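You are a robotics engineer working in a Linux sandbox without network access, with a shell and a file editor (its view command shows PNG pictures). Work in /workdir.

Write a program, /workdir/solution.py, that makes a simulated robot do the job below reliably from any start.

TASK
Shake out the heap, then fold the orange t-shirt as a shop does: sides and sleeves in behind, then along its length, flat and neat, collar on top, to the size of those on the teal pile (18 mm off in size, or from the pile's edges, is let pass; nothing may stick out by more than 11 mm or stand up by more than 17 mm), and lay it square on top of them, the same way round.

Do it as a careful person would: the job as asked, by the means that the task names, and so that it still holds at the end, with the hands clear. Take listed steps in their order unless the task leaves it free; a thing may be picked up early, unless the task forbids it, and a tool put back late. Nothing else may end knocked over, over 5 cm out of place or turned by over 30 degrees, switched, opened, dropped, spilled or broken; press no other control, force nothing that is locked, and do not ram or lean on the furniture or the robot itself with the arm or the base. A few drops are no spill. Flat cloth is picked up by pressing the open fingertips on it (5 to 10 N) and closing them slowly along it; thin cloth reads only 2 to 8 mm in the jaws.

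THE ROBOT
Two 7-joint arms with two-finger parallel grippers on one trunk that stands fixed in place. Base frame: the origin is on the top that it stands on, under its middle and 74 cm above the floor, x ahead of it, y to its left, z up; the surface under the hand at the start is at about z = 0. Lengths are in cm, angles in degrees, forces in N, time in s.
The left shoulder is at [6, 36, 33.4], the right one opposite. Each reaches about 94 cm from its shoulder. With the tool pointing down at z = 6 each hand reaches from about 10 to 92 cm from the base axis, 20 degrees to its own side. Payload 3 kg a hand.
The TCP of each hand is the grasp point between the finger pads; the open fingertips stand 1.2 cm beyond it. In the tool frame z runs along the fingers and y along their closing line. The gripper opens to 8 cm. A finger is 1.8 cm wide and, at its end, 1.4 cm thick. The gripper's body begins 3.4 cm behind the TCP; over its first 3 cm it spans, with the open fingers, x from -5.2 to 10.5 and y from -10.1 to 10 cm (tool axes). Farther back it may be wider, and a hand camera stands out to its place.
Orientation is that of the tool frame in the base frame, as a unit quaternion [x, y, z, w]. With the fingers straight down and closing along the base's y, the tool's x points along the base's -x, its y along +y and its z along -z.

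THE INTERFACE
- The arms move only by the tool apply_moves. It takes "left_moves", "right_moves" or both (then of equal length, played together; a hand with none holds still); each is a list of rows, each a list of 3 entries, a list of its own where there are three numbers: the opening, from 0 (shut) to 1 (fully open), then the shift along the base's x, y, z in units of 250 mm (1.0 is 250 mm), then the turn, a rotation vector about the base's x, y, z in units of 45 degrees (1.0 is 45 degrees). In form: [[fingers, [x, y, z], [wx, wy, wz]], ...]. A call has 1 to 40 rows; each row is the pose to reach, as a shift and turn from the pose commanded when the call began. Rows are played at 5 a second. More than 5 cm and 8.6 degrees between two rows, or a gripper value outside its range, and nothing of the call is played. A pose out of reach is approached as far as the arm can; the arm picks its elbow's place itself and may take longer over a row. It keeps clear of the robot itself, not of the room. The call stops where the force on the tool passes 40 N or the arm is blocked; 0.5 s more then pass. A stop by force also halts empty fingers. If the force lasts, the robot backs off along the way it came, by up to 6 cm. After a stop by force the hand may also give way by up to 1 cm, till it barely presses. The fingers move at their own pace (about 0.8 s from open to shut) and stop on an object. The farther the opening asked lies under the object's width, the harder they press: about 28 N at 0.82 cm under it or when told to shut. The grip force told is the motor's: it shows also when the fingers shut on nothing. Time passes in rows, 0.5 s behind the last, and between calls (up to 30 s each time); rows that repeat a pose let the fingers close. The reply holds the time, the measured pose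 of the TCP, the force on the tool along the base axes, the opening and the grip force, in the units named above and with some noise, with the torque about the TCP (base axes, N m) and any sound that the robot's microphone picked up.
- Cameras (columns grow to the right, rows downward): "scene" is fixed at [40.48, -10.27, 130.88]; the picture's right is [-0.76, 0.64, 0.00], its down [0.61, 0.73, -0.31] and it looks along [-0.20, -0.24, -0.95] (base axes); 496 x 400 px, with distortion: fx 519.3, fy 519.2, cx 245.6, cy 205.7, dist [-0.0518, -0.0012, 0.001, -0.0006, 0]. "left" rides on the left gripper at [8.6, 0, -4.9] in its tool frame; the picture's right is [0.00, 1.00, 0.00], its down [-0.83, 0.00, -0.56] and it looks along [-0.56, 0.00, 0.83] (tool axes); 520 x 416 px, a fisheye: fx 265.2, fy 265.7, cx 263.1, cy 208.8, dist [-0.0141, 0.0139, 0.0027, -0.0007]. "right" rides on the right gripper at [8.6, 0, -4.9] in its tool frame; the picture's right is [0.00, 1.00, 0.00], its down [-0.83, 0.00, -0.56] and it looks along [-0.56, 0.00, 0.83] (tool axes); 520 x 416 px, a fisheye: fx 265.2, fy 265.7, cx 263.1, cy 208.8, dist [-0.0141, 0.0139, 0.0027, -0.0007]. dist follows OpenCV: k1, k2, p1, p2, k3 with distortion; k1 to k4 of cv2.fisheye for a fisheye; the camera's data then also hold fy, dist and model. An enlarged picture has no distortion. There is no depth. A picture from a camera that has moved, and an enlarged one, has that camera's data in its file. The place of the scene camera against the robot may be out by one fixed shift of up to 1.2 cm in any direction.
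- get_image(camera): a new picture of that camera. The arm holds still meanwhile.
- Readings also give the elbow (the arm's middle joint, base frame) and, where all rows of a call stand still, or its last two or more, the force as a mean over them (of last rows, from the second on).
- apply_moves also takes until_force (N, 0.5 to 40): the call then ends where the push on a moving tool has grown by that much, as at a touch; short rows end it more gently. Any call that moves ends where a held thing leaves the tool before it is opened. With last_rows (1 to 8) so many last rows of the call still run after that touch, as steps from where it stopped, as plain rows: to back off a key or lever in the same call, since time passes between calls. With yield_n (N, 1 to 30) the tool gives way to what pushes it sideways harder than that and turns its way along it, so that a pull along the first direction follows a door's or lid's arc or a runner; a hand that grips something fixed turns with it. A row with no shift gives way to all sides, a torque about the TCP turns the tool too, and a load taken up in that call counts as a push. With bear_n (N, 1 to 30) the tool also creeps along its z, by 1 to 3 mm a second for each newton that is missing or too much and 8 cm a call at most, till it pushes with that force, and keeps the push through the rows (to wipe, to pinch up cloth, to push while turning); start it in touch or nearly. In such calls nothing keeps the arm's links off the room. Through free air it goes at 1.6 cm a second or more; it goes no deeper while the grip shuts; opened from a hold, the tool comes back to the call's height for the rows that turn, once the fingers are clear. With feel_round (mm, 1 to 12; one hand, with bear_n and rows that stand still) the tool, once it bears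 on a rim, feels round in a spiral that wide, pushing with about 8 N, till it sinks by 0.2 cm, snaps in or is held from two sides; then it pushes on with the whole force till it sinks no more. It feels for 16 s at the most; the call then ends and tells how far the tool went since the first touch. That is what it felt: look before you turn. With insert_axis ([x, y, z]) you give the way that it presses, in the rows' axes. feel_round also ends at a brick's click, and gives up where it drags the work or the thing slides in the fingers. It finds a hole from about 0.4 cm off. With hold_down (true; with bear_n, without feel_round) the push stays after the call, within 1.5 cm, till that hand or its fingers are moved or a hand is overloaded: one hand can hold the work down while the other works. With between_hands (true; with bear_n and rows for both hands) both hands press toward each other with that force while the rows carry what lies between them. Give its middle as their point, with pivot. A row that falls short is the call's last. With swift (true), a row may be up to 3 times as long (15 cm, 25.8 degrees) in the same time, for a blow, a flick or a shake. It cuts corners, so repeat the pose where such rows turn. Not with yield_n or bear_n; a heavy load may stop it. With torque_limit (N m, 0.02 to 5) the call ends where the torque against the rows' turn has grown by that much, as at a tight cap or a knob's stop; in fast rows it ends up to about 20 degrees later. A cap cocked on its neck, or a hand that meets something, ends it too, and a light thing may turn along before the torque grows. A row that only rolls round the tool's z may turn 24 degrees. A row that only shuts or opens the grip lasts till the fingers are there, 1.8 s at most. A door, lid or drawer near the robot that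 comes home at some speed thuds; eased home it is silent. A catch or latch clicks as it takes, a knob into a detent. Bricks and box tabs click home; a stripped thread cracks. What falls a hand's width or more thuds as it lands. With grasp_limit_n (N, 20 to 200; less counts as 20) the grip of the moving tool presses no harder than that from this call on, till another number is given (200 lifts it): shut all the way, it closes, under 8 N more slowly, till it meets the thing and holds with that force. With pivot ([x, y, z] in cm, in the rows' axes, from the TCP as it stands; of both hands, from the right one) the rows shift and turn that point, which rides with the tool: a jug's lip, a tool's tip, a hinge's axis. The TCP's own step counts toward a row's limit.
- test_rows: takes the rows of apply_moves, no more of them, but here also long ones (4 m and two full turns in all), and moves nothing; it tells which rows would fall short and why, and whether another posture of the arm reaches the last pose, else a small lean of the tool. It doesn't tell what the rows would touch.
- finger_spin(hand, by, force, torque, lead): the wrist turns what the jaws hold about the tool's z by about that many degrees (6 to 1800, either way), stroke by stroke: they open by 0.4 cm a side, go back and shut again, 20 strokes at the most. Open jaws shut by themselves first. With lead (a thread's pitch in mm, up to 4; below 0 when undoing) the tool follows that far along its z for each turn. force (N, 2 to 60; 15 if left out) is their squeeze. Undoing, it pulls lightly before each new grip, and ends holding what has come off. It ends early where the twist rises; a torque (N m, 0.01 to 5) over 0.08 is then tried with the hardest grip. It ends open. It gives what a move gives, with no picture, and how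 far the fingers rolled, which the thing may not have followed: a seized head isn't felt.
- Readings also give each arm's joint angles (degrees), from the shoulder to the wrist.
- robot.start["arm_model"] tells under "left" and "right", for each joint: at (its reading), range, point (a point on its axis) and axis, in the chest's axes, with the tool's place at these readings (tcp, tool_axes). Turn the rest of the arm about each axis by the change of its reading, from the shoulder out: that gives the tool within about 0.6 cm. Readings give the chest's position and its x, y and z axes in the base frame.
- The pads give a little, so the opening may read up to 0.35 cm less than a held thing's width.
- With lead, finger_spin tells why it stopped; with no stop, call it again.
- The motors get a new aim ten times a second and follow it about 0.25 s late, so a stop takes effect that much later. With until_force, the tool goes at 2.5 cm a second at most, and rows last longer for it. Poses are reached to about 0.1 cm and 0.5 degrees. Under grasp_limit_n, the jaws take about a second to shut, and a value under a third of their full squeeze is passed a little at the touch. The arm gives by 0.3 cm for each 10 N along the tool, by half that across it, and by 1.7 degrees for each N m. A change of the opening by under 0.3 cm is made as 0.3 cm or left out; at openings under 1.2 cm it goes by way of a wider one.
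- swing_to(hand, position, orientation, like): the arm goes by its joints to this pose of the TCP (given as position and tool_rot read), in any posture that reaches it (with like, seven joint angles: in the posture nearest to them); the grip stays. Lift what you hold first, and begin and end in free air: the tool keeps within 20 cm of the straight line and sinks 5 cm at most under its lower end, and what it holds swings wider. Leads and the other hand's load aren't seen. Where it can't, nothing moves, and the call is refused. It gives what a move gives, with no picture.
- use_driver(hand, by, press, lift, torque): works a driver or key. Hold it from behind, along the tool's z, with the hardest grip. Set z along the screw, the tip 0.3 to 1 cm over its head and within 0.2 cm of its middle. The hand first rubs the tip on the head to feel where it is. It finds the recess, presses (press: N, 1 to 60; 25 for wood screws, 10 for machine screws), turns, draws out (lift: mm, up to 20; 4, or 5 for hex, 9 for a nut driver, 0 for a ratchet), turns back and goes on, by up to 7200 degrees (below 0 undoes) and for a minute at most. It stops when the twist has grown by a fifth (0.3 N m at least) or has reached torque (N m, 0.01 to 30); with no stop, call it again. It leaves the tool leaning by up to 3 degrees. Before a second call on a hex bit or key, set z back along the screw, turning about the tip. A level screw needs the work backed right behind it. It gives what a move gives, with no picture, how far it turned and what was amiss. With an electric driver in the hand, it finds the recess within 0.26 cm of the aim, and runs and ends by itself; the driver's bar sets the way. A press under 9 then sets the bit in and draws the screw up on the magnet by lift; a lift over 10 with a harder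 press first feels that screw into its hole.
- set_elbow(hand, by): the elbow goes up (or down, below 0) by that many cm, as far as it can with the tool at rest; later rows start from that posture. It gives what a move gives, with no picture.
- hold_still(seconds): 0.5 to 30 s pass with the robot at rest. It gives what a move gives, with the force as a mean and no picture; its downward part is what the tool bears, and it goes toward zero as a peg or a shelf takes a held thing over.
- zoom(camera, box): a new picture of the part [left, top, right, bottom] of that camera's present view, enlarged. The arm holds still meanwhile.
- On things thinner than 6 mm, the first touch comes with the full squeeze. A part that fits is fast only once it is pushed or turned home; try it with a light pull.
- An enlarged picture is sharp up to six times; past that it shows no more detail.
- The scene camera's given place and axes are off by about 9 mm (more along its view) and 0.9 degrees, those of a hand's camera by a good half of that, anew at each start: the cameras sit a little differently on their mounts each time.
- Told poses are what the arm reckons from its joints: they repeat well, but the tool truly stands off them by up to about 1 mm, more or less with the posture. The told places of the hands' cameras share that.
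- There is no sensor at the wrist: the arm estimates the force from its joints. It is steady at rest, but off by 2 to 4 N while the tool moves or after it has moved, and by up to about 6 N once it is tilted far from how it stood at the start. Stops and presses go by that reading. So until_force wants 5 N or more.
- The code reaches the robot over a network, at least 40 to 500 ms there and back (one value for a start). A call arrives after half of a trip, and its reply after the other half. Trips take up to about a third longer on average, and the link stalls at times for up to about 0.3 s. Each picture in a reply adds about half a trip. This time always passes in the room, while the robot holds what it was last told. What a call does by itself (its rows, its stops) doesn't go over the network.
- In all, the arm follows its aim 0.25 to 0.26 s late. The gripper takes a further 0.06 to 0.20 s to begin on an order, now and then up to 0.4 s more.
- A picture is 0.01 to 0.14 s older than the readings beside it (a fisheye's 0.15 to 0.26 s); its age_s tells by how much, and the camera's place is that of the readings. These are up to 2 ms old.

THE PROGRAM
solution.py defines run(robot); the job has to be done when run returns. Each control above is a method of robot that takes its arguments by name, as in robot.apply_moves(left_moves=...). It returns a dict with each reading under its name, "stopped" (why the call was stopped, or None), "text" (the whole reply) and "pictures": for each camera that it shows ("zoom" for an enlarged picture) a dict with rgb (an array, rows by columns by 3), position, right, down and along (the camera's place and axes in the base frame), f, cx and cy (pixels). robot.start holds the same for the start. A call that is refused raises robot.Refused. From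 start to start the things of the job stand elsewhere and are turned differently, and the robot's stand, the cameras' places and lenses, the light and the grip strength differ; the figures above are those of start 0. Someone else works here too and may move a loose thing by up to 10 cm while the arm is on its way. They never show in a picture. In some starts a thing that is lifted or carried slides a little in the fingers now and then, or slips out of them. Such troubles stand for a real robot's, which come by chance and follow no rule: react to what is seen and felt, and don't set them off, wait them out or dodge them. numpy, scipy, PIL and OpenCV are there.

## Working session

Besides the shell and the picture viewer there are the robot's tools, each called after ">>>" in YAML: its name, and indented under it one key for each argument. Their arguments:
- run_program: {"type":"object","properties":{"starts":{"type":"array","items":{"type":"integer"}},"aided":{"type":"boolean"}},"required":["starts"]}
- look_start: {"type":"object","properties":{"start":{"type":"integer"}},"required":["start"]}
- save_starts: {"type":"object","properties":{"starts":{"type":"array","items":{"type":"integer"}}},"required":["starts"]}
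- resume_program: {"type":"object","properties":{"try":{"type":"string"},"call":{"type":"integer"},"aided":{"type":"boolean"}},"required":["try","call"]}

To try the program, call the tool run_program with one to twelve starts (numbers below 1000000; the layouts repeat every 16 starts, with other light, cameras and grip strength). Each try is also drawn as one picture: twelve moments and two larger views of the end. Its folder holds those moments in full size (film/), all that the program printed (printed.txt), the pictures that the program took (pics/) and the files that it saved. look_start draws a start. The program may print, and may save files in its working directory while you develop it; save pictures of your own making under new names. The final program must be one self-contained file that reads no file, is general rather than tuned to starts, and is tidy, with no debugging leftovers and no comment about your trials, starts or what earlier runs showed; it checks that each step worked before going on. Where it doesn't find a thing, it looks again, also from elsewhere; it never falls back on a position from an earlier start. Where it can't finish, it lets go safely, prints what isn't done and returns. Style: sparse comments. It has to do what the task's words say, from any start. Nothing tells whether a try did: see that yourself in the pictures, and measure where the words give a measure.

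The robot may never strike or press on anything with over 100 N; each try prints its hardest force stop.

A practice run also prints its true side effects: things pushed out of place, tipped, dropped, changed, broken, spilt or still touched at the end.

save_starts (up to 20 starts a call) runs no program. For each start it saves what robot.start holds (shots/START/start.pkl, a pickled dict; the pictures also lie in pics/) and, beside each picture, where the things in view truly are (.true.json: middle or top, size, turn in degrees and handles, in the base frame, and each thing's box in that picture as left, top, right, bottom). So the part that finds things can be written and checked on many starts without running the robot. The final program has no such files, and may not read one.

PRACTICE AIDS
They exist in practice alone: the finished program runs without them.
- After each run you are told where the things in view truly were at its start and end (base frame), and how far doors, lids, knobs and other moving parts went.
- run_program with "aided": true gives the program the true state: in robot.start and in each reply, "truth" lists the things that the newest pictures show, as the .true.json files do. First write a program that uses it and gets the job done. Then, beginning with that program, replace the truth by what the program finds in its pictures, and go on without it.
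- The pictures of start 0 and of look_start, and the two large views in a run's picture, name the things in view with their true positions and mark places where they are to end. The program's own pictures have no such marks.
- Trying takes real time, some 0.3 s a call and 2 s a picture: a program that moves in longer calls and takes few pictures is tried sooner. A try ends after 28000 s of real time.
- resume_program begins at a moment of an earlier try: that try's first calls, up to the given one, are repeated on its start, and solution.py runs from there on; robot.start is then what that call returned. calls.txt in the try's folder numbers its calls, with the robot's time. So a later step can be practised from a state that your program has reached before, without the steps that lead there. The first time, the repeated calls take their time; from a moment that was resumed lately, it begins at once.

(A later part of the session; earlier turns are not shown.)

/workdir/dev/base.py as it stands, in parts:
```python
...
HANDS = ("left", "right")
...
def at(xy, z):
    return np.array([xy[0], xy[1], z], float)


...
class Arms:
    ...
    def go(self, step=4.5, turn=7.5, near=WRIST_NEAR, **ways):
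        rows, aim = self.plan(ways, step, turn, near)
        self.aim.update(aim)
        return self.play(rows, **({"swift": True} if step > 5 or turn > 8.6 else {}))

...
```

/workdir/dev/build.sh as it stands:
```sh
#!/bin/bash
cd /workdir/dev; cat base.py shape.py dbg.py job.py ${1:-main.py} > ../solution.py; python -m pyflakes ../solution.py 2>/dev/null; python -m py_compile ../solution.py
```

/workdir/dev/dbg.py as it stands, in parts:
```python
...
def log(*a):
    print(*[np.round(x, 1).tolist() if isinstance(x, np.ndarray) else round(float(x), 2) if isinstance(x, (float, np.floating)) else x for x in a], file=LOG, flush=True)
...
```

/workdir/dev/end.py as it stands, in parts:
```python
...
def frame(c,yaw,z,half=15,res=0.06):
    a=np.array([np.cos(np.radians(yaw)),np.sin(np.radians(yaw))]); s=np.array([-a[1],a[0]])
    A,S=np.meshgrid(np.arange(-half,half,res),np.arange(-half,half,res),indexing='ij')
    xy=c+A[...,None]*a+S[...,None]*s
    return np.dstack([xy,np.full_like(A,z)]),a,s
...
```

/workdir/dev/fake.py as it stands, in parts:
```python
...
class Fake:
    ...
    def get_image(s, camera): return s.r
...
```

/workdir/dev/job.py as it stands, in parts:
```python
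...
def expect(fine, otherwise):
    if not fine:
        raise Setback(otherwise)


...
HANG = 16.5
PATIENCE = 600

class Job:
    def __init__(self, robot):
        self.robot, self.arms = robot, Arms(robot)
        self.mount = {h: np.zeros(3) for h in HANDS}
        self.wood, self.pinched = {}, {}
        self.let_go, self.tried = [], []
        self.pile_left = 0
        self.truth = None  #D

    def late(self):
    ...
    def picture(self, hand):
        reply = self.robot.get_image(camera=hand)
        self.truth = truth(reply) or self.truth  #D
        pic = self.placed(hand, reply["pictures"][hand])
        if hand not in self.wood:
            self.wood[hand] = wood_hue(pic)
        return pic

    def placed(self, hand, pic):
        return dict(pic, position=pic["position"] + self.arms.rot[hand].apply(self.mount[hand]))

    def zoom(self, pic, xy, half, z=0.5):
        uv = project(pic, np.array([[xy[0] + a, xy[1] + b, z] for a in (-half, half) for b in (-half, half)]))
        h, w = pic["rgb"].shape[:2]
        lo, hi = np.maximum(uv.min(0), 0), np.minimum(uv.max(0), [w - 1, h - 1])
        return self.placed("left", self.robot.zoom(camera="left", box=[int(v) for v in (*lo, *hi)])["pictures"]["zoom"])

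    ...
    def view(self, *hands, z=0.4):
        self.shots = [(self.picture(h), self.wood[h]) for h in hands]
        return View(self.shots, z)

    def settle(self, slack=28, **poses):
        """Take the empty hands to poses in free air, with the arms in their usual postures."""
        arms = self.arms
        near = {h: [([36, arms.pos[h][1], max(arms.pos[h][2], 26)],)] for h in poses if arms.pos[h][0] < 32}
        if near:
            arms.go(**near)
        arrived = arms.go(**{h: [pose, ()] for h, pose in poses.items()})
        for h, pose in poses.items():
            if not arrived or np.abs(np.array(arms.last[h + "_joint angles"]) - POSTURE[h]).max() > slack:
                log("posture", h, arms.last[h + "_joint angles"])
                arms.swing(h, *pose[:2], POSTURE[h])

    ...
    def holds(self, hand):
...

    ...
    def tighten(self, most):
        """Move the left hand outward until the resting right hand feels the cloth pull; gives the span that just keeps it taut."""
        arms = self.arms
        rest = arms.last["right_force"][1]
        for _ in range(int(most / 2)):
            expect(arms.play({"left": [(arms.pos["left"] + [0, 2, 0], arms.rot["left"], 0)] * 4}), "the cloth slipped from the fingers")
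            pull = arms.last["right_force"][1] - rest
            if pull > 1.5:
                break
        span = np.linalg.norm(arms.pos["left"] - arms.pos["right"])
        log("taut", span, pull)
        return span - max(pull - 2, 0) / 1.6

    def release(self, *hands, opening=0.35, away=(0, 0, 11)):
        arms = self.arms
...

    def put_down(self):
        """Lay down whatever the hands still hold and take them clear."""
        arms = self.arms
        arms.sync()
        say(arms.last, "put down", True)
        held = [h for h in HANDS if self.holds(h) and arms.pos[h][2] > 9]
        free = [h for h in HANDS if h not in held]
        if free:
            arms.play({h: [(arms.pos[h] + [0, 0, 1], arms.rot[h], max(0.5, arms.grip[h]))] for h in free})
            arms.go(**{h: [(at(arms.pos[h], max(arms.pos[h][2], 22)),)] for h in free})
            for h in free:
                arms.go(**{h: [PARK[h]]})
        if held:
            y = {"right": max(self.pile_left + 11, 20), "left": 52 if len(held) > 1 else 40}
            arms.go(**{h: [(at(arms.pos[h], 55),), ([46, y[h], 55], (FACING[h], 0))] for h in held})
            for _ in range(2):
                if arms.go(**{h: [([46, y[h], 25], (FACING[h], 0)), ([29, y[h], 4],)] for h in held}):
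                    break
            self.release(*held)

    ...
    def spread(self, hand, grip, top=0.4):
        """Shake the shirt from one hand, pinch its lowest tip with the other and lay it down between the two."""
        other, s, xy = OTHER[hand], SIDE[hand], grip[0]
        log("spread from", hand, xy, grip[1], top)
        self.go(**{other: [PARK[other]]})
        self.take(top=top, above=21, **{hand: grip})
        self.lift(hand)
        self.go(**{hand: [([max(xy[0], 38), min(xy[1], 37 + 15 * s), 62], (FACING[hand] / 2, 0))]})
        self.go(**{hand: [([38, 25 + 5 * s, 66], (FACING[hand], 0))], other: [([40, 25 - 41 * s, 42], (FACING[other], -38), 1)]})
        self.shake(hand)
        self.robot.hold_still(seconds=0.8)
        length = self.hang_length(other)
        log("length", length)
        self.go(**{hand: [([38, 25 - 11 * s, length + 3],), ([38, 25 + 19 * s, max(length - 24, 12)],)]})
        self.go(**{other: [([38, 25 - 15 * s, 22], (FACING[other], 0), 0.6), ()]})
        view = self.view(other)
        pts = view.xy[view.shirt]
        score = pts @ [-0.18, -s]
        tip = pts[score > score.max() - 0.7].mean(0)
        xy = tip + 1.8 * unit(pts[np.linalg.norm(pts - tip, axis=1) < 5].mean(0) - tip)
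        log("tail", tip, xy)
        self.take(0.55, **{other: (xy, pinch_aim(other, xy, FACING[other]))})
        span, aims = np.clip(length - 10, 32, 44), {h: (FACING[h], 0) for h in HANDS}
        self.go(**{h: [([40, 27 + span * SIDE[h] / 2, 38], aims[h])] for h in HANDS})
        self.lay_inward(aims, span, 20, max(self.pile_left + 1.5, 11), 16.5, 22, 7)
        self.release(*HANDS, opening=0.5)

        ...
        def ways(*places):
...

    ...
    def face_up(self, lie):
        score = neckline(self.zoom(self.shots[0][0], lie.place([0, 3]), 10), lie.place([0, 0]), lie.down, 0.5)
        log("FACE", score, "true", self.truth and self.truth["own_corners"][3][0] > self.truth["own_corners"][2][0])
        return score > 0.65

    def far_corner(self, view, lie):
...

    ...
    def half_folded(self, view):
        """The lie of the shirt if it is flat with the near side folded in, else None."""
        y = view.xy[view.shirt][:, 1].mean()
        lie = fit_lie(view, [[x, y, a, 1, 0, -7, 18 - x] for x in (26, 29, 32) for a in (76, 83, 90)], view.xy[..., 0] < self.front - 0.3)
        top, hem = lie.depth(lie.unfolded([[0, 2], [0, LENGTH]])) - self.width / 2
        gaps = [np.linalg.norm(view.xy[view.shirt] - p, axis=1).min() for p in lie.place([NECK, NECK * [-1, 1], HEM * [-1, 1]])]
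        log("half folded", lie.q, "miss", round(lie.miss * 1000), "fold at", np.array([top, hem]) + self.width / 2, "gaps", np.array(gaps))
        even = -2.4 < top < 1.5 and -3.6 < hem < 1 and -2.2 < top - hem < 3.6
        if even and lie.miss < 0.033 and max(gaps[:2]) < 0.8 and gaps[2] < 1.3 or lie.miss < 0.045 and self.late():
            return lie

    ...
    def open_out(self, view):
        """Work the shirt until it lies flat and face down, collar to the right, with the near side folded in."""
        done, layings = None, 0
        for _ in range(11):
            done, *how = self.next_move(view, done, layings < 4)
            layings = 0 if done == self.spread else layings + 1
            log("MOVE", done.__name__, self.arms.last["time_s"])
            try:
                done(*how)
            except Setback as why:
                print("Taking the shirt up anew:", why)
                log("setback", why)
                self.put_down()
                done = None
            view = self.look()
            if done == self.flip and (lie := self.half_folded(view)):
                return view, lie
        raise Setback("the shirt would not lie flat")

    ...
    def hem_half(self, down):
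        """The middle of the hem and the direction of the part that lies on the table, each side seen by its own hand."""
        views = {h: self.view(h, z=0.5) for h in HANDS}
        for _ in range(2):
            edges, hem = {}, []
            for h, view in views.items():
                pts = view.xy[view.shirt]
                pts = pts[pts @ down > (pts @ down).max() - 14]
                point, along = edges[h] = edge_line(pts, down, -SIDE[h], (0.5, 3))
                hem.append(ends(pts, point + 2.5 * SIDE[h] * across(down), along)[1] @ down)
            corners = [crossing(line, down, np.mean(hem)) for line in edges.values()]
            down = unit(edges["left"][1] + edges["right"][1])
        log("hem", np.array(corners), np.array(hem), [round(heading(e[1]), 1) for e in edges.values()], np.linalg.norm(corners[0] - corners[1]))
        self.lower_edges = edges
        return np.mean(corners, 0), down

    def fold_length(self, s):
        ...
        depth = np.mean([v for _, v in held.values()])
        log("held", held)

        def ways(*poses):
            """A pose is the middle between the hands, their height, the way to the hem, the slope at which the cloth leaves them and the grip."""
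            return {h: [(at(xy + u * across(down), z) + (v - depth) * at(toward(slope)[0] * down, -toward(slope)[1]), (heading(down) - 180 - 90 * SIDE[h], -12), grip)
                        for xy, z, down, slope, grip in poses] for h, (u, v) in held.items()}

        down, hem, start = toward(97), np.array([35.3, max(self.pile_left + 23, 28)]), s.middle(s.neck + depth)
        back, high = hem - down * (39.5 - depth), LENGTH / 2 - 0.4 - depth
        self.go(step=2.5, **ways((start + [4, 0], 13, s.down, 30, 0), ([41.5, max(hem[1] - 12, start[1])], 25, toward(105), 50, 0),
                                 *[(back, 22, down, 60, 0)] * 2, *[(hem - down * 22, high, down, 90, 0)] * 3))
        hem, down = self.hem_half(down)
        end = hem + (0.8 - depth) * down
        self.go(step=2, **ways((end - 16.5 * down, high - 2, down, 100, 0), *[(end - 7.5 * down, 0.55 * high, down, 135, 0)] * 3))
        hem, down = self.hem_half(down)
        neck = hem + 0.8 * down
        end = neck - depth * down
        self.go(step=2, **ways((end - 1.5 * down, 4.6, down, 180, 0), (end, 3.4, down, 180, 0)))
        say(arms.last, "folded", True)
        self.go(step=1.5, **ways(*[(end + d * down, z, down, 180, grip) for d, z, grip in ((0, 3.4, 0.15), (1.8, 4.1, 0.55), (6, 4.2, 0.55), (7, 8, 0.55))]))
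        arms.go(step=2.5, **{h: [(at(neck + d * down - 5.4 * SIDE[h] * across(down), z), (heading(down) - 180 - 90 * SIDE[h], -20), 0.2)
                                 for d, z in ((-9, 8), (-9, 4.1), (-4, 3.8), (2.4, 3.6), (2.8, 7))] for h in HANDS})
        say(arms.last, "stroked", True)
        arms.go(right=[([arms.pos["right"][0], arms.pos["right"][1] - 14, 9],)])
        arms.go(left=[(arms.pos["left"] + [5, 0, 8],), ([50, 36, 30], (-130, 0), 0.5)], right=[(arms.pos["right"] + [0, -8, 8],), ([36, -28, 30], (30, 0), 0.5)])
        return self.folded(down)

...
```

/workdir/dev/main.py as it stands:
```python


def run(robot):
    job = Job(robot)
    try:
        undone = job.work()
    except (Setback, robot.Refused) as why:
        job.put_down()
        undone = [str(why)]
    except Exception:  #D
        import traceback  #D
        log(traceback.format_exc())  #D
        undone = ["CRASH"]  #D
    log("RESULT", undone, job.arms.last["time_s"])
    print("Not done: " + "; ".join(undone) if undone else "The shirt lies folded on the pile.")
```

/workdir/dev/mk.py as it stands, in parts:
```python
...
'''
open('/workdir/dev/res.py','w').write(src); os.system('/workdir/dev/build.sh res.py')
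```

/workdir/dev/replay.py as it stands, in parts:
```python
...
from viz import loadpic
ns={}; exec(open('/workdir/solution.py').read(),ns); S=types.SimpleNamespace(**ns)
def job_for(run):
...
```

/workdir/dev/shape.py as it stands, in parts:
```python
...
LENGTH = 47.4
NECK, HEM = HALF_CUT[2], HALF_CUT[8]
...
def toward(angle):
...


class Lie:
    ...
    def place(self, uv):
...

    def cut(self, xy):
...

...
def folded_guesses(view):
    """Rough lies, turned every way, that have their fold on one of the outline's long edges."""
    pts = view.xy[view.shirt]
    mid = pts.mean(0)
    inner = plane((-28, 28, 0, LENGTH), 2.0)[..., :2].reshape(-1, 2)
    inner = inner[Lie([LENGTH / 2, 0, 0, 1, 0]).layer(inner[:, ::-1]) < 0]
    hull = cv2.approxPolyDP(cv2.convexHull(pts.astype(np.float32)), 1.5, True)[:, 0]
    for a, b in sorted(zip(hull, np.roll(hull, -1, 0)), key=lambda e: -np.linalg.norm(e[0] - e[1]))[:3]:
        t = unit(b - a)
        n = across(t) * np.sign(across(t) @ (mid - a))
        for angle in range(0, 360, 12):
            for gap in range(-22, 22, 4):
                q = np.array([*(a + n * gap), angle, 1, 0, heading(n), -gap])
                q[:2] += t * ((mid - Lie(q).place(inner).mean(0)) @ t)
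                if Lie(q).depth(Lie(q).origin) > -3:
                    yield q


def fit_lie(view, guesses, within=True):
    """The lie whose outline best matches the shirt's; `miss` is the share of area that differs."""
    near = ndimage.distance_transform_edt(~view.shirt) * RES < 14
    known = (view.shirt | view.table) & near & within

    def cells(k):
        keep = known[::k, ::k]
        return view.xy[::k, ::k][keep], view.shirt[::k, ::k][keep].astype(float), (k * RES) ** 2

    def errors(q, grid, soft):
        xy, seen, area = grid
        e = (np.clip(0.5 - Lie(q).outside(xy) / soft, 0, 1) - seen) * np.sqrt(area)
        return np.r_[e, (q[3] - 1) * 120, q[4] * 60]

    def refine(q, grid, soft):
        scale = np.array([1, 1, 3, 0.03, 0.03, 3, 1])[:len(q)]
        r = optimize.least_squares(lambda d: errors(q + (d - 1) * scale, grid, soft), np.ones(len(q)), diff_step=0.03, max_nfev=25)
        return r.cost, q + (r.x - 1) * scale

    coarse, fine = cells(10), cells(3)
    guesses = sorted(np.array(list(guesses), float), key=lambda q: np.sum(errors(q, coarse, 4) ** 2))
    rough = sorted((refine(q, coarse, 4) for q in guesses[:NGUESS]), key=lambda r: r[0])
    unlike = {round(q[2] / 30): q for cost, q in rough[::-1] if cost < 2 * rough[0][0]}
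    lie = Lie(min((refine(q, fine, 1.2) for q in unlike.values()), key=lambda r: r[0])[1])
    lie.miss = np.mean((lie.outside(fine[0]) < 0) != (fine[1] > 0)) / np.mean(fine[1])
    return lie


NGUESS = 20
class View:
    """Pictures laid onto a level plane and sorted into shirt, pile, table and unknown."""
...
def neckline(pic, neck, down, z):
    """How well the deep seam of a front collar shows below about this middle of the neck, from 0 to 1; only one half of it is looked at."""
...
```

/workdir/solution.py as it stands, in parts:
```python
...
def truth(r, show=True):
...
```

View /workdir/pics/a.png

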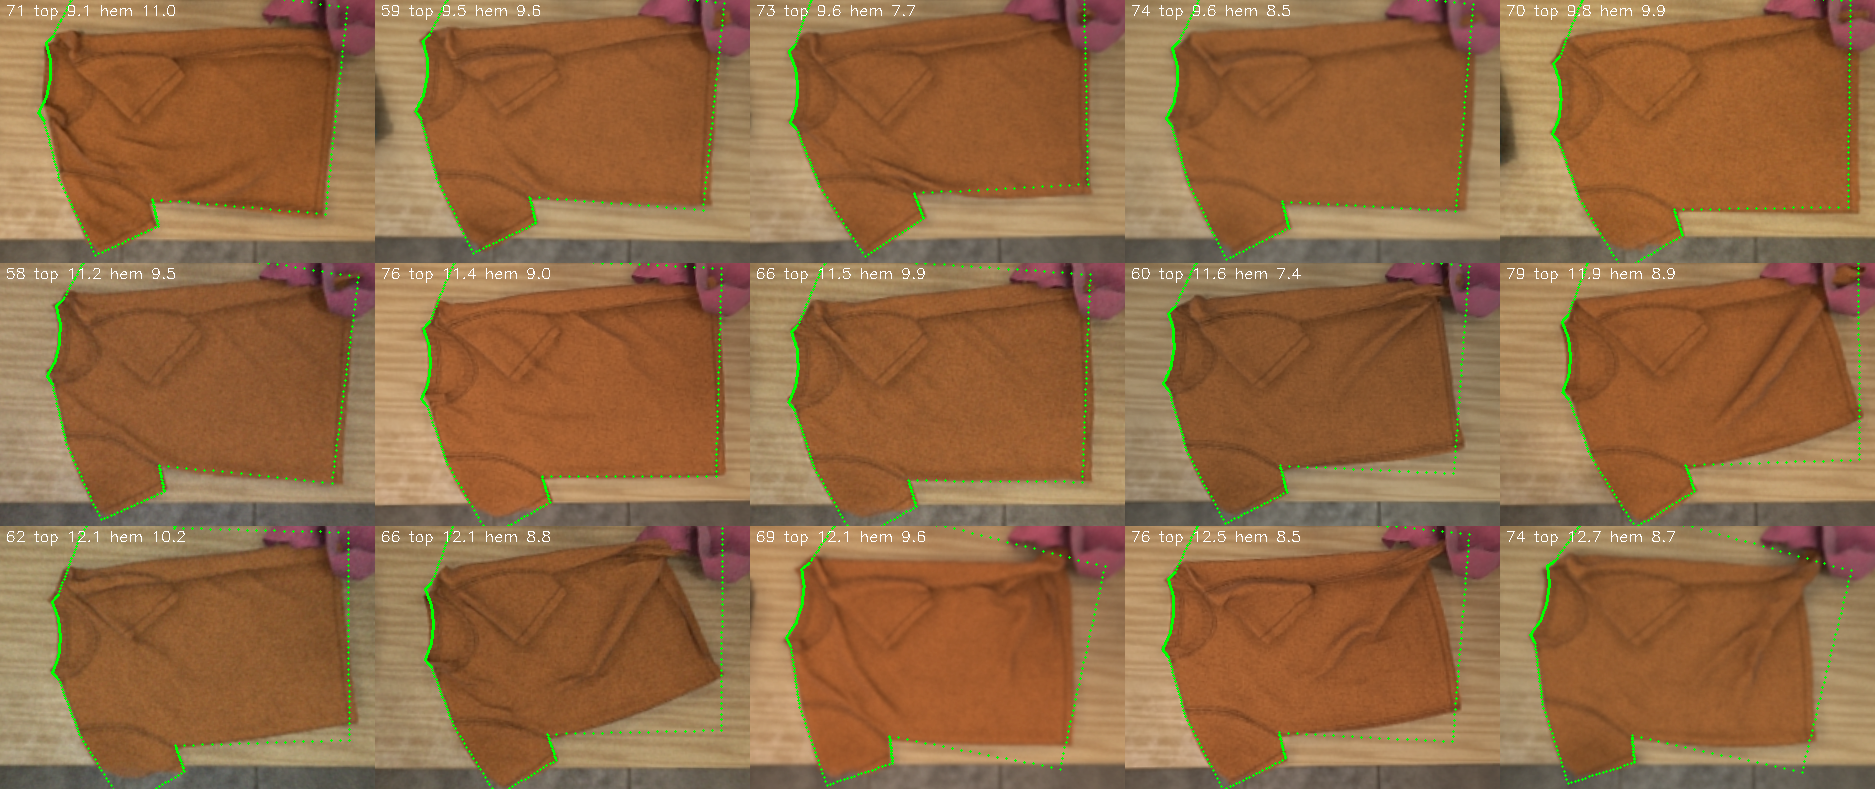

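```bash
cd /workdir/dev; python - <<'E'
s=open('job.py').read()
def rep(a,b):
    global s
    assert s.count(a)==1,(s.count(a),a)
    s=s.replace(a,b)
rep('''        pts = view.xy[view.shirt]
        corner = self.far_corner(view, lie)
        a, b = lie.place([0.15 - self.width / 2, 2.5]), corner + (HEM[0] - self.width / 2 - 0.85) * lie.side
        log("corner", corner, lie.cut(corner))
''','''        pts, corner = view.xy[view.shirt], self.far_corner(view, lie)
        upper = fit_lie(view, [lie.q], np.all(lie.cut(view.xy) < [4, 24], -1) & (view.xy[..., 0] < self.front - 0.3))
        a, b = upper.place([-self.width / 2, 2.5]), corner + (HEM[0] - self.width / 2 - 1.05) * lie.side
        log("corner", corner, lie.cut(corner), lie.cut(a))
''')
rep("even = -2.4 < top < 1.5 and -3.6 < hem < 1 and -2.2 < top - hem < 3.6","even = -2.4 < top < 1.4 and -3.4 < hem < 1.1 and -2.3 < top - hem < 2.9")
rep('''        down, hem, start = toward(97), np.array([35.3, max(self.pile_left + 23, 28)]), s.middle(s.neck + depth)
        back, high = hem - down * (39.5 - depth), LENGTH / 2 - 0.4 - depth
        self.go(step=2.5, **ways((start + [4, 0], 13, s.down, 30, 0), ([41.5, max(hem[1] - 12, start[1])], 25, toward(105), 50, 0),
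                                 *[(back, 22, down, 60, 0)] * 2, *[(hem - down * 22, high, down, 90, 0)] * 3))
        hem, down = self.hem_half(down)
''','''        down, start, high = toward(97), s.middle(s.neck + depth), LENGTH / 2 - 0.4 - depth
        hem = np.array([35.3, 28]) + np.array([0.3, 1]) * max(self.pile_left - 5, 0)
        draw = [(start + [4, 0], 13, s.down, 30, 0), ([hem[0] + 6.2, max(hem[1] - 12, start[1])], 25, toward(105), 50, 0)]
        draw += [(hem - down * (39.5 - depth), 22, down, 60, 0)] * 2 + [(hem - down * 22, high, down, 90, 0)] * 3
        if not arms.go(step=2.5, **ways(*draw)):
            self.go(step=1.5, **ways(*draw[1:]))
        expect(all(self.holds(h) for h in HANDS), "the shirt slipped from the fingers")
        hem, down = self.hem_half(down)
''')
rep('''        self.go(step=1.5, **ways(*[(end + d * down, z, down, 180, grip) for d, z, grip in ((0, 3.4, 0.15), (1.8, 4.1, 0.55), (6, 4.2, 0.55), (7, 8, 0.55))]))
''','''        arms.go(step=1.5, **ways(*[(end + d * down + [x, 0], z, down, 180, grip) for d, x, z, grip in ((0, 0, 3.4, 0.15), (1.8, 0, 4.1, 0.55), (6, 0, 4.2, 0.55), (6, 1.5, 8, 0.55))]))
        expect(min(arms.grip.values()) > 0, "the fingers did not let go")
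''')
rep('''        if held:
            y = {"right"''','''        if len(held) > 1 and np.linalg.norm(arms.pos["left"] - arms.pos["right"]) < 30:
            middle, y = (arms.pos["left"] + arms.pos["right"]) / 2, max(self.pile_left + 18, 25)
            arms.go(**{h: [(arms.pos[h] - middle + p,) for p in (at(middle, max(middle[2], 25)), [39, y, 25], [39, y, 4])] for h in held})
            self.release(*held)
        elif held:
            y = {"right"''')
rep("PATIENCE = 600","PATIENCE = 900")
open('job.py','w').write(s)
s=open('shape.py').read()
rep("guesses[:NGUESS]","guesses[:20]"); rep("NGUESS = 20\n","")
open('shape.py','w').write(s)
E
sed -n '/def put_down/,/def shake/p' job.py; grep -n "log(\|say(\|#D" base.py shape.py job.py main.py | wc -l
```

```text
    def put_down(self):
        """Lay down whatever the hands still hold and take them clear."""
        arms = self.arms
        arms.sync()
        say(arms.last, "put down", True)
        held = [h for h in HANDS if self.holds(h) and arms.pos[h][2] > 9]
        free = [h for h in HANDS if h not in held]
        if free:
            arms.play({h: [(arms.pos[h] + [0, 0, 1], arms.rot[h], max(0.5, arms.grip[h]))] for h in free})
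            arms.go(**{h: [(at(arms.pos[h], max(arms.pos[h][2], 22)),)] for h in free})
            for h in free:
                arms.go(**{h: [PARK[h]]})
        if len(held) > 1 and np.linalg.norm(arms.pos["left"] - arms.pos["right"]) < 30:
            middle, y = (arms.pos["left"] + arms.pos["right"]) / 2, max(self.pile_left + 18, 25)
            arms.go(**{h: [(arms.pos[h] - middle + p,) for p in (at(middle, max(middle[2], 25)), [39, y, 25], [39, y, 4])] for h in held})
            self.release(*held)
        elif held:
            y = {"right": max(self.pile_left + 11, 20), "left": 52 if len(held) > 1 else 40}
            arms.go(**{h: [(at(arms.pos[h], 55),), ([46, y[h], 55], (FACING[h], 0))] for h in held})
            for _ in range(2):
                if arms.go(**{h: [([46, y[h], 25], (FACING[h], 0)), ([29, y[h], 4],)] for h in held}):
                    break
            self.release(*held)

    def shake(self, *hands, depth=9):
63
```

```bash
cd /workdir/dev; python - <<'E'
s=open('job.py').read()
def rep(a,b):
    global s
    assert s.count(a)==1,(s.count(a),a)
    s=s.replace(a,b)
rep('''expect(min(arms.grip.values()) > 0, "the fingers did not let go")''','''expect(all(arms.last[h + "_opening"] > 2 for h in HANDS), "the fingers did not let go")''')
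rep('''    def settle(self, slack=28''','''    def shirt_below(self, hand, z=0.4):
        view = self.view(hand, z=z)
        expect(view.shirt.any(), "the shirt is not where it was")
        return view.xy[view.shirt]

    def settle(self, slack=28''')
rep('''        view = self.view(other)
        pts = view.xy[view.shirt]
''','''        pts = self.shirt_below(other)
''')
rep('''        views = {h: self.view(h, z=0.5) for h in HANDS}
''','''        seen = {h: self.shirt_below(h, 0.5) for h in HANDS}
''')
rep('''            for h, view in views.items():
                pts = view.xy[view.shirt]
''','''            for h, pts in seen.items():
''')
rep('''            except Setback as why:
                self.put_down()
                flaws''','''            except (Setback, self.robot.Refused) as why:
                self.put_down()
                flaws''')
rep('''        reply = self.robot.get_image(camera=hand)
        self.truth = truth(reply) or self.truth  #D
        pic = self.placed(hand, reply["pictures"][hand])
''','''        pic = self.placed(hand, self.robot.get_image(camera=hand)["pictures"][hand])
''')
rep('''        self.truth = None  #D
''','')
rep('''        score = neckline(self.zoom(self.shots[0][0], lie.place([0, 3]), 10), lie.place([0, 0]), lie.down, 0.5)
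        log("FACE", score, "true", self.truth and self.truth["own_corners"][3][0] > self.truth["own_corners"][2][0])
        return score > 0.65
''','''        return neckline(self.zoom(self.shots[0][0], lie.place([0, 3]), 10), lie.place([0, 0]), lie.down, 0.5) > 0.65
''')
rep('''        span = np.linalg.norm(arms.pos["left"] - arms.pos["right"])
        log("taut", span, pull)
        return span - max(pull - 2, 0) / 1.6
''','''        log("taut", np.linalg.norm(arms.pos["left"] - arms.pos["right"]), pull)
        return np.linalg.norm(arms.pos["left"] - arms.pos["right"]) - max(pull - 2, 0) / 1.6
''')
rep('''        self.pile_left = 0
''','''        self.pile_left = 0
''')
open('job.py','w').write(s)
E
cat > final.py <<'E'
import re
HEAD='''"""Shake out the orange t-shirt, fold it as a shop does and lay it square on the teal pile.

The shirt is hung up and drawn in over the table's edge until it lies face down, collar to the right.
Its sides are folded in, the shoulders are laid over onto the hem, and both hands carry it to the pile.
Lengths are in cm and angles in degrees, in the base frame.
"""
'''
src=''.join(open('/workdir/dev/'+f).read() for f in ('base.py','shape.py','job.py','main.py'))
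out=[l for l in src.split('\n') if not (l.rstrip().endswith('#D') or re.match(r'\s*(log|say)\(',l))]
s='\n'.join(out)
s=re.sub(r'\n+(\n(?:class|def) )',r'\n\n\1',s)
s=re.sub(r'\n{4,}','\n\n\n',s)
open('/workdir/solution.py','w').write(HEAD+s)
E
python final.py; python -m pyflakes ../solution.py; python -m py_compile ../solution.py; wc ../solution.py; grep -n "#" ../solution.py; awk 'length>150' ../solution.py | wc -l; awk 'length>130' ../solution.py | wc -l; which black ruff yapf autopep8; python -c "import black" 
```

```text
 1187  8088 61310 ../solution.py
223:# ---------------------------------------------------------------- the shirt's cut
224:# u runs across the shirt from its middle, v down it from the line of the neck points.
9
34
python3.13: No module named pyflakes
which: no black in (/usr/local/sbin:/usr/local/bin:/usr/sbin:/usr/bin:/sbin:/bin)
which: no ruff in (/usr/local/sbin:/usr/local/bin:/usr/sbin:/usr/bin:/sbin:/bin)
which: no yapf in (/usr/local/sbin:/usr/local/bin:/usr/sbin:/usr/bin:/sbin:/bin)
which: no autopep8 in (/usr/local/sbin:/usr/local/bin:/usr/sbin:/usr/bin:/sbin:/bin)
Traceback (most recent call last):
  File "<string>", line 1, in <module>
    import black
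ModuleNotFoundError: No module named 'black'
```

```bash
cd /workdir; cat > dev/lint.py <<'E'
import ast,builtins,sys,re
src=open('/workdir/solution.py').read(); T=ast.parse(src)
top=set(dir(builtins))
for n in T.body:
    if isinstance(n,(ast.FunctionDef,ast.ClassDef)): top.add(n.name)
    elif isinstance(n,(ast.Import,ast.ImportFrom)): top|={a.asname or a.name for a in n.names}
    else: top|={x.id for x in ast.walk(n) if isinstance(x,ast.Name) and isinstance(x.ctx,ast.Store)}
for n in sorted(top-set(dir(builtins))):
    if len(re.findall(r'\b%s\b'%n,src))<2: print('unused global',n)
fs=[n for n in T.body if isinstance(n,ast.FunctionDef)]+[m for c in T.body if isinstance(c,ast.ClassDef) for m in c.body if isinstance(m,ast.FunctionDef)]
for f in fs:
    st={x.id for x in ast.walk(f) if isinstance(x,ast.Name) and isinstance(x.ctx,ast.Store)}|{x.arg for x in ast.walk(f) if isinstance(x,ast.arg)}|{x.name for x in ast.walk(f) if isinstance(x,(ast.FunctionDef,ast.ExceptHandler)) and x is not f and x.name}
    ld={x.id for x in ast.walk(f) if isinstance(x,ast.Name) and isinstance(x.ctx,ast.Load)}
    if st-ld-{'_','self'}: print(f.name,'unused',st-ld-{'_','self'})
    if ld-st-top: print(f.name,'UNDEFINED',ld-st-top)
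    if not f.name.startswith('__') and len(re.findall(r'\b%s\b'%f.name,src))<2: print('unused def',f.name)
sa={x.attr for x in ast.walk(T) if isinstance(x,ast.Attribute) and isinstance(x.ctx,ast.Store)}; la={x.attr for x in ast.walk(T) if isinstance(x,ast.Attribute) and isinstance(x.ctx,ast.Load)}
print('attrs never read',sa-la)
E
python dev/lint.py; awk 'length>132 {print FNR": "length": "$0}' solution.py
```

```text
unused global ortho
unused def ortho
side_edge unused {'slope'}
attrs never read set()
134: 142:             self.last = self.robot.swing_to(hand=hand, position=[float(v) for v in pos], orientation=tool(*aim).as_quat().tolist(), like=like)
225: 140: HALF_CUT = np.array([[0, 1.3], [3, 1.0], [5.65, 0], [6.8, 1.0], [16, 4.5], [27.3, 11.5], [21.5, 21], [17.4, 19.6], [16.6, 47.4], [0, 47.4]])
363: 140:     """How well the deep seam of a front collar shows below about this middle of the neck, from 0 to 1; only one half of it is looked at."""
574: 150:                 error = mount_error(reply["pictures"][h], np.array(self.arms.last[h + "_position"]), self.arms.rot[h], self.arms.last[h + "_opening"])
626: 141:             self.go(**{h: [(at(xy, top + above), aim, opening), (at(xy, top + 4),), (at(xy, top + 1.7),)] for h, (xy, aim) in spots.items()})
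652: 136:             expect(arms.play({"left": [(arms.pos["left"] + [0, 2, 0], arms.rot["left"], 0)] * 4}), "the cloth slipped from the fingers")
677: 138:             arms.go(**{h: [(arms.pos[h] - middle + p,) for p in (at(middle, max(middle[2], 25)), [39, y, 25], [39, y, 4])] for h in held})
755: 145:         pts = pts[np.all(np.abs((pts - self.centre) @ np.c_[self.along, across(self.along)]) < [self.length / 2 - 2.5, self.width / 2 - 2.5], 1)]
809: 152:             return {h: [([x + skew * SIDE[h] / 2, y + np.sqrt(span**2 - skew**2) * (h == "left"), z], aims[h]) for x, z, skew in places] for h in HANDS}
870: 138:         lie = fit_lie(view, [[x, y, a, 1, 0, -7, 18 - x] for x in (26, 29, 32) for a in (76, 83, 90)], view.xy[..., 0] < self.front - 0.3)
937: 134:         left = arc(hem, flap["left"], 0.6, [(k, 1.6 + z * flap["left"]) for k, z in ((0.5, 0.6), (0, 0.9), (-0.6, 0.72), (-1, 0.46))])
939: 158:         self.go(step=2.5, turn=8.4, left=[(p,) for p in left], right=[(p, (yaw["right"] + turn * share, 0)) for p, share in zip(right, (0.15, 0.5, 0.85, 1))])
944: 151:         self.insist(-2.8 < top < 0.3 and -4 < bottom < 0.3 and s.bottom - s.top > LENGTH - 0.8 and s.bulge() < 1.3, "the sides did not fold in evenly")
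988: 152:         self.go(left=[(at(edges["left"] + [4, 2], 13), (yaws["left"], -12), 0.5)], right=[(at(edges["right"] - [0, 3], 12), (yaws["right"], -12), 0.5)])
1019: 146:             """A pose is the middle between the hands, their height, the way to the hem, the slope at which the cloth leaves them and the grip."""
1020: 166:             return {h: [(at(xy + u * across(down), z) + (v - depth) * at(toward(slope)[0] * down, -toward(slope)[1]), (heading(down) - 180 - 90 * SIDE[h], -12), grip)
1037: 183:         arms.go(step=1.5, **ways(*[(end + d * down + [x, 0], z, down, 180, grip) for d, x, z, grip in ((0, 0, 3.4, 0.15), (1.8, 0, 4.1, 0.55), (6, 0, 4.2, 0.55), (6, 1.5, 8, 0.55))]))
1039: 136:         arms.go(step=2.5, **{h: [(at(neck + d * down - 5.4 * SIDE[h] * across(down), z), (heading(down) - 180 - 90 * SIDE[h], -20), 0.2)
1042: 161:         arms.go(left=[(arms.pos["left"] + [5, 0, 8],), ([50, 36, 30], (-130, 0), 0.5)], right=[(arms.pos["right"] + [0, -8, 8],), ([36, -28, 30], (30, 0), 0.5)])
1056: 180:         self.insist(-2 < most[1] + most[3] - self.width < 1.5 and np.all((most - usual)[[0, 1, 3]] < 1.1) and -2.6 < s.length - self.length < 1.8, "the halves did not meet evenly")
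1071: 140:         """Ways for hands that hold the sides; a pose is (middle, height, heading from right to left hand, share of the lean for laying)."""
1073: 136:             lean, roll = (10 * share, 40 + share * np.clip(12 * (6.9 - half), 0, 11)) if h == "left" else (-13 * share, 18 - 12 * share)
1078: 135:         """Pinch both halves of the folded shirt at its two sides; gives the fingertips' places and the shirt's middle between them."""
1086: 136:                 self.go(**{h: [(at(edge[h] - inward, 11), aim, 0.5)] * int(arms.pos[h][2] > 11) + [(at(edge[h], 7), aim, 0.5), (), ()]})
1095: 138:                 self.go(step=1.5, **{h: [(arms.pos[h] - at(1.2 * inward, 1.3),), (None, None, 0.4), (arms.pos[h] + at(-2 * inward, 1),)]})
1110: 135:         carry = [(start, 5.5, first, 0), (start - 2 * s.down, 10, first, 0), (start - 9 * s.down, 19, first, 0), (clear, 26, first, 0)]
1116: 133:         arms.go(step=1.8, near=16, **self.sides(half, (over, top + HANG + 1.5, last, 0.5), (end + along * 4.5, top + 8.5, last, 0.9),
1119: 169:         arms.go(step=1, near=16, **{h: [(arms.pos[h] + at(SIDE[h] * out * across(along), up), None, 0.35) for out, up in ((0.6, 0), (1.5, 1), (1.5, 3))] for h in HANDS})
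1132: 134:         inside = np.all((xy - centre) @ np.array([along, across(along), -along, -across(along)]).T < usual - [0.9, 1.1, 1.9, 1.1], -1)
```

```bash
cd /workdir; ls dev runs | tail -80; wc solution.py; cat dev/final.py; cat dev/mkdry.sh dev/build.sh
```

```text
041_start4
042_start0
042_start1
042_start11
042_start12
042_start13
042_start14
042_start15
042_start2
042_start3
042_start6
042_start8
042_start9
043_start32
043_start33
043_start34
043_start35
043_start36
043_start37
043_start38
043_start39
043_start40
043_start41
043_start42
043_start47
044_start15
044_start3
044_start6
044_start9
045_start43
045_start44
045_start45
045_start46
045_start48
045_start49
045_start50
045_start51
045_start52
045_start53
045_start54
045_start57
046_start45
047_start45
048_start45
049_start13
049_start15
049_start6
049_start9
050_start13
050_start15
050_start2
050_start9
051_start55
051_start56
051_start58
051_start59
051_start60
051_start61
051_start62
051_start63
051_start64
051_start65
051_start66
051_start73
052_start12
052_start13
052_start7
052_start9
053_start67
053_start68
053_start69
053_start70
053_start71
053_start72
053_start74
053_start76
053_start77
053_start79
053_start80
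053_start89
 1187  8088 61310 solution.py
import re
HEAD='''"""Shake out the orange t-shirt, fold it as a shop does and lay it square on the teal pile.

The shirt is hung up and drawn in over the table's edge until it lies face down, collar to the right.
Its sides are folded in, the shoulders are laid over onto the hem, and both hands carry it to the pile.
Lengths are in cm and angles in degrees, in the base frame.
"""
'''
src=''.join(open('/workdir/dev/'+f).read() for f in ('base.py','shape.py','job.py','main.py'))
out=[l for l in src.split('\n') if not (l.rstrip().endswith('#D') or re.match(r'\s*(log|say)\(',l))]
s='\n'.join(out)
s=re.sub(r'\n+(\n(?:class|def) )',r'\n\n\1',s)
s=re.sub(r'\n{4,}','\n\n\n',s)
open('/workdir/solution.py','w').write(HEAD+s)
cd /workdir/dev; (cat dry_head.py; sed 's/^    job = Job(robot)$/    job = Job(robot); pretend(job)/' main.py) > dry.py; ./build.sh dry.py
sed -i 's/((3.9, 0.5), /((3.9, -1), /; s/"left_opening"\] > 0.2:/"left_opening"] > -1:/' ../solution.py
#!/bin/bash
cd /workdir/dev; cat base.py shape.py dbg.py job.py ${1:-main.py} > ../solution.py; python -m pyflakes ../solution.py 2>/dev/null; python -m py_compile ../solution.py
```

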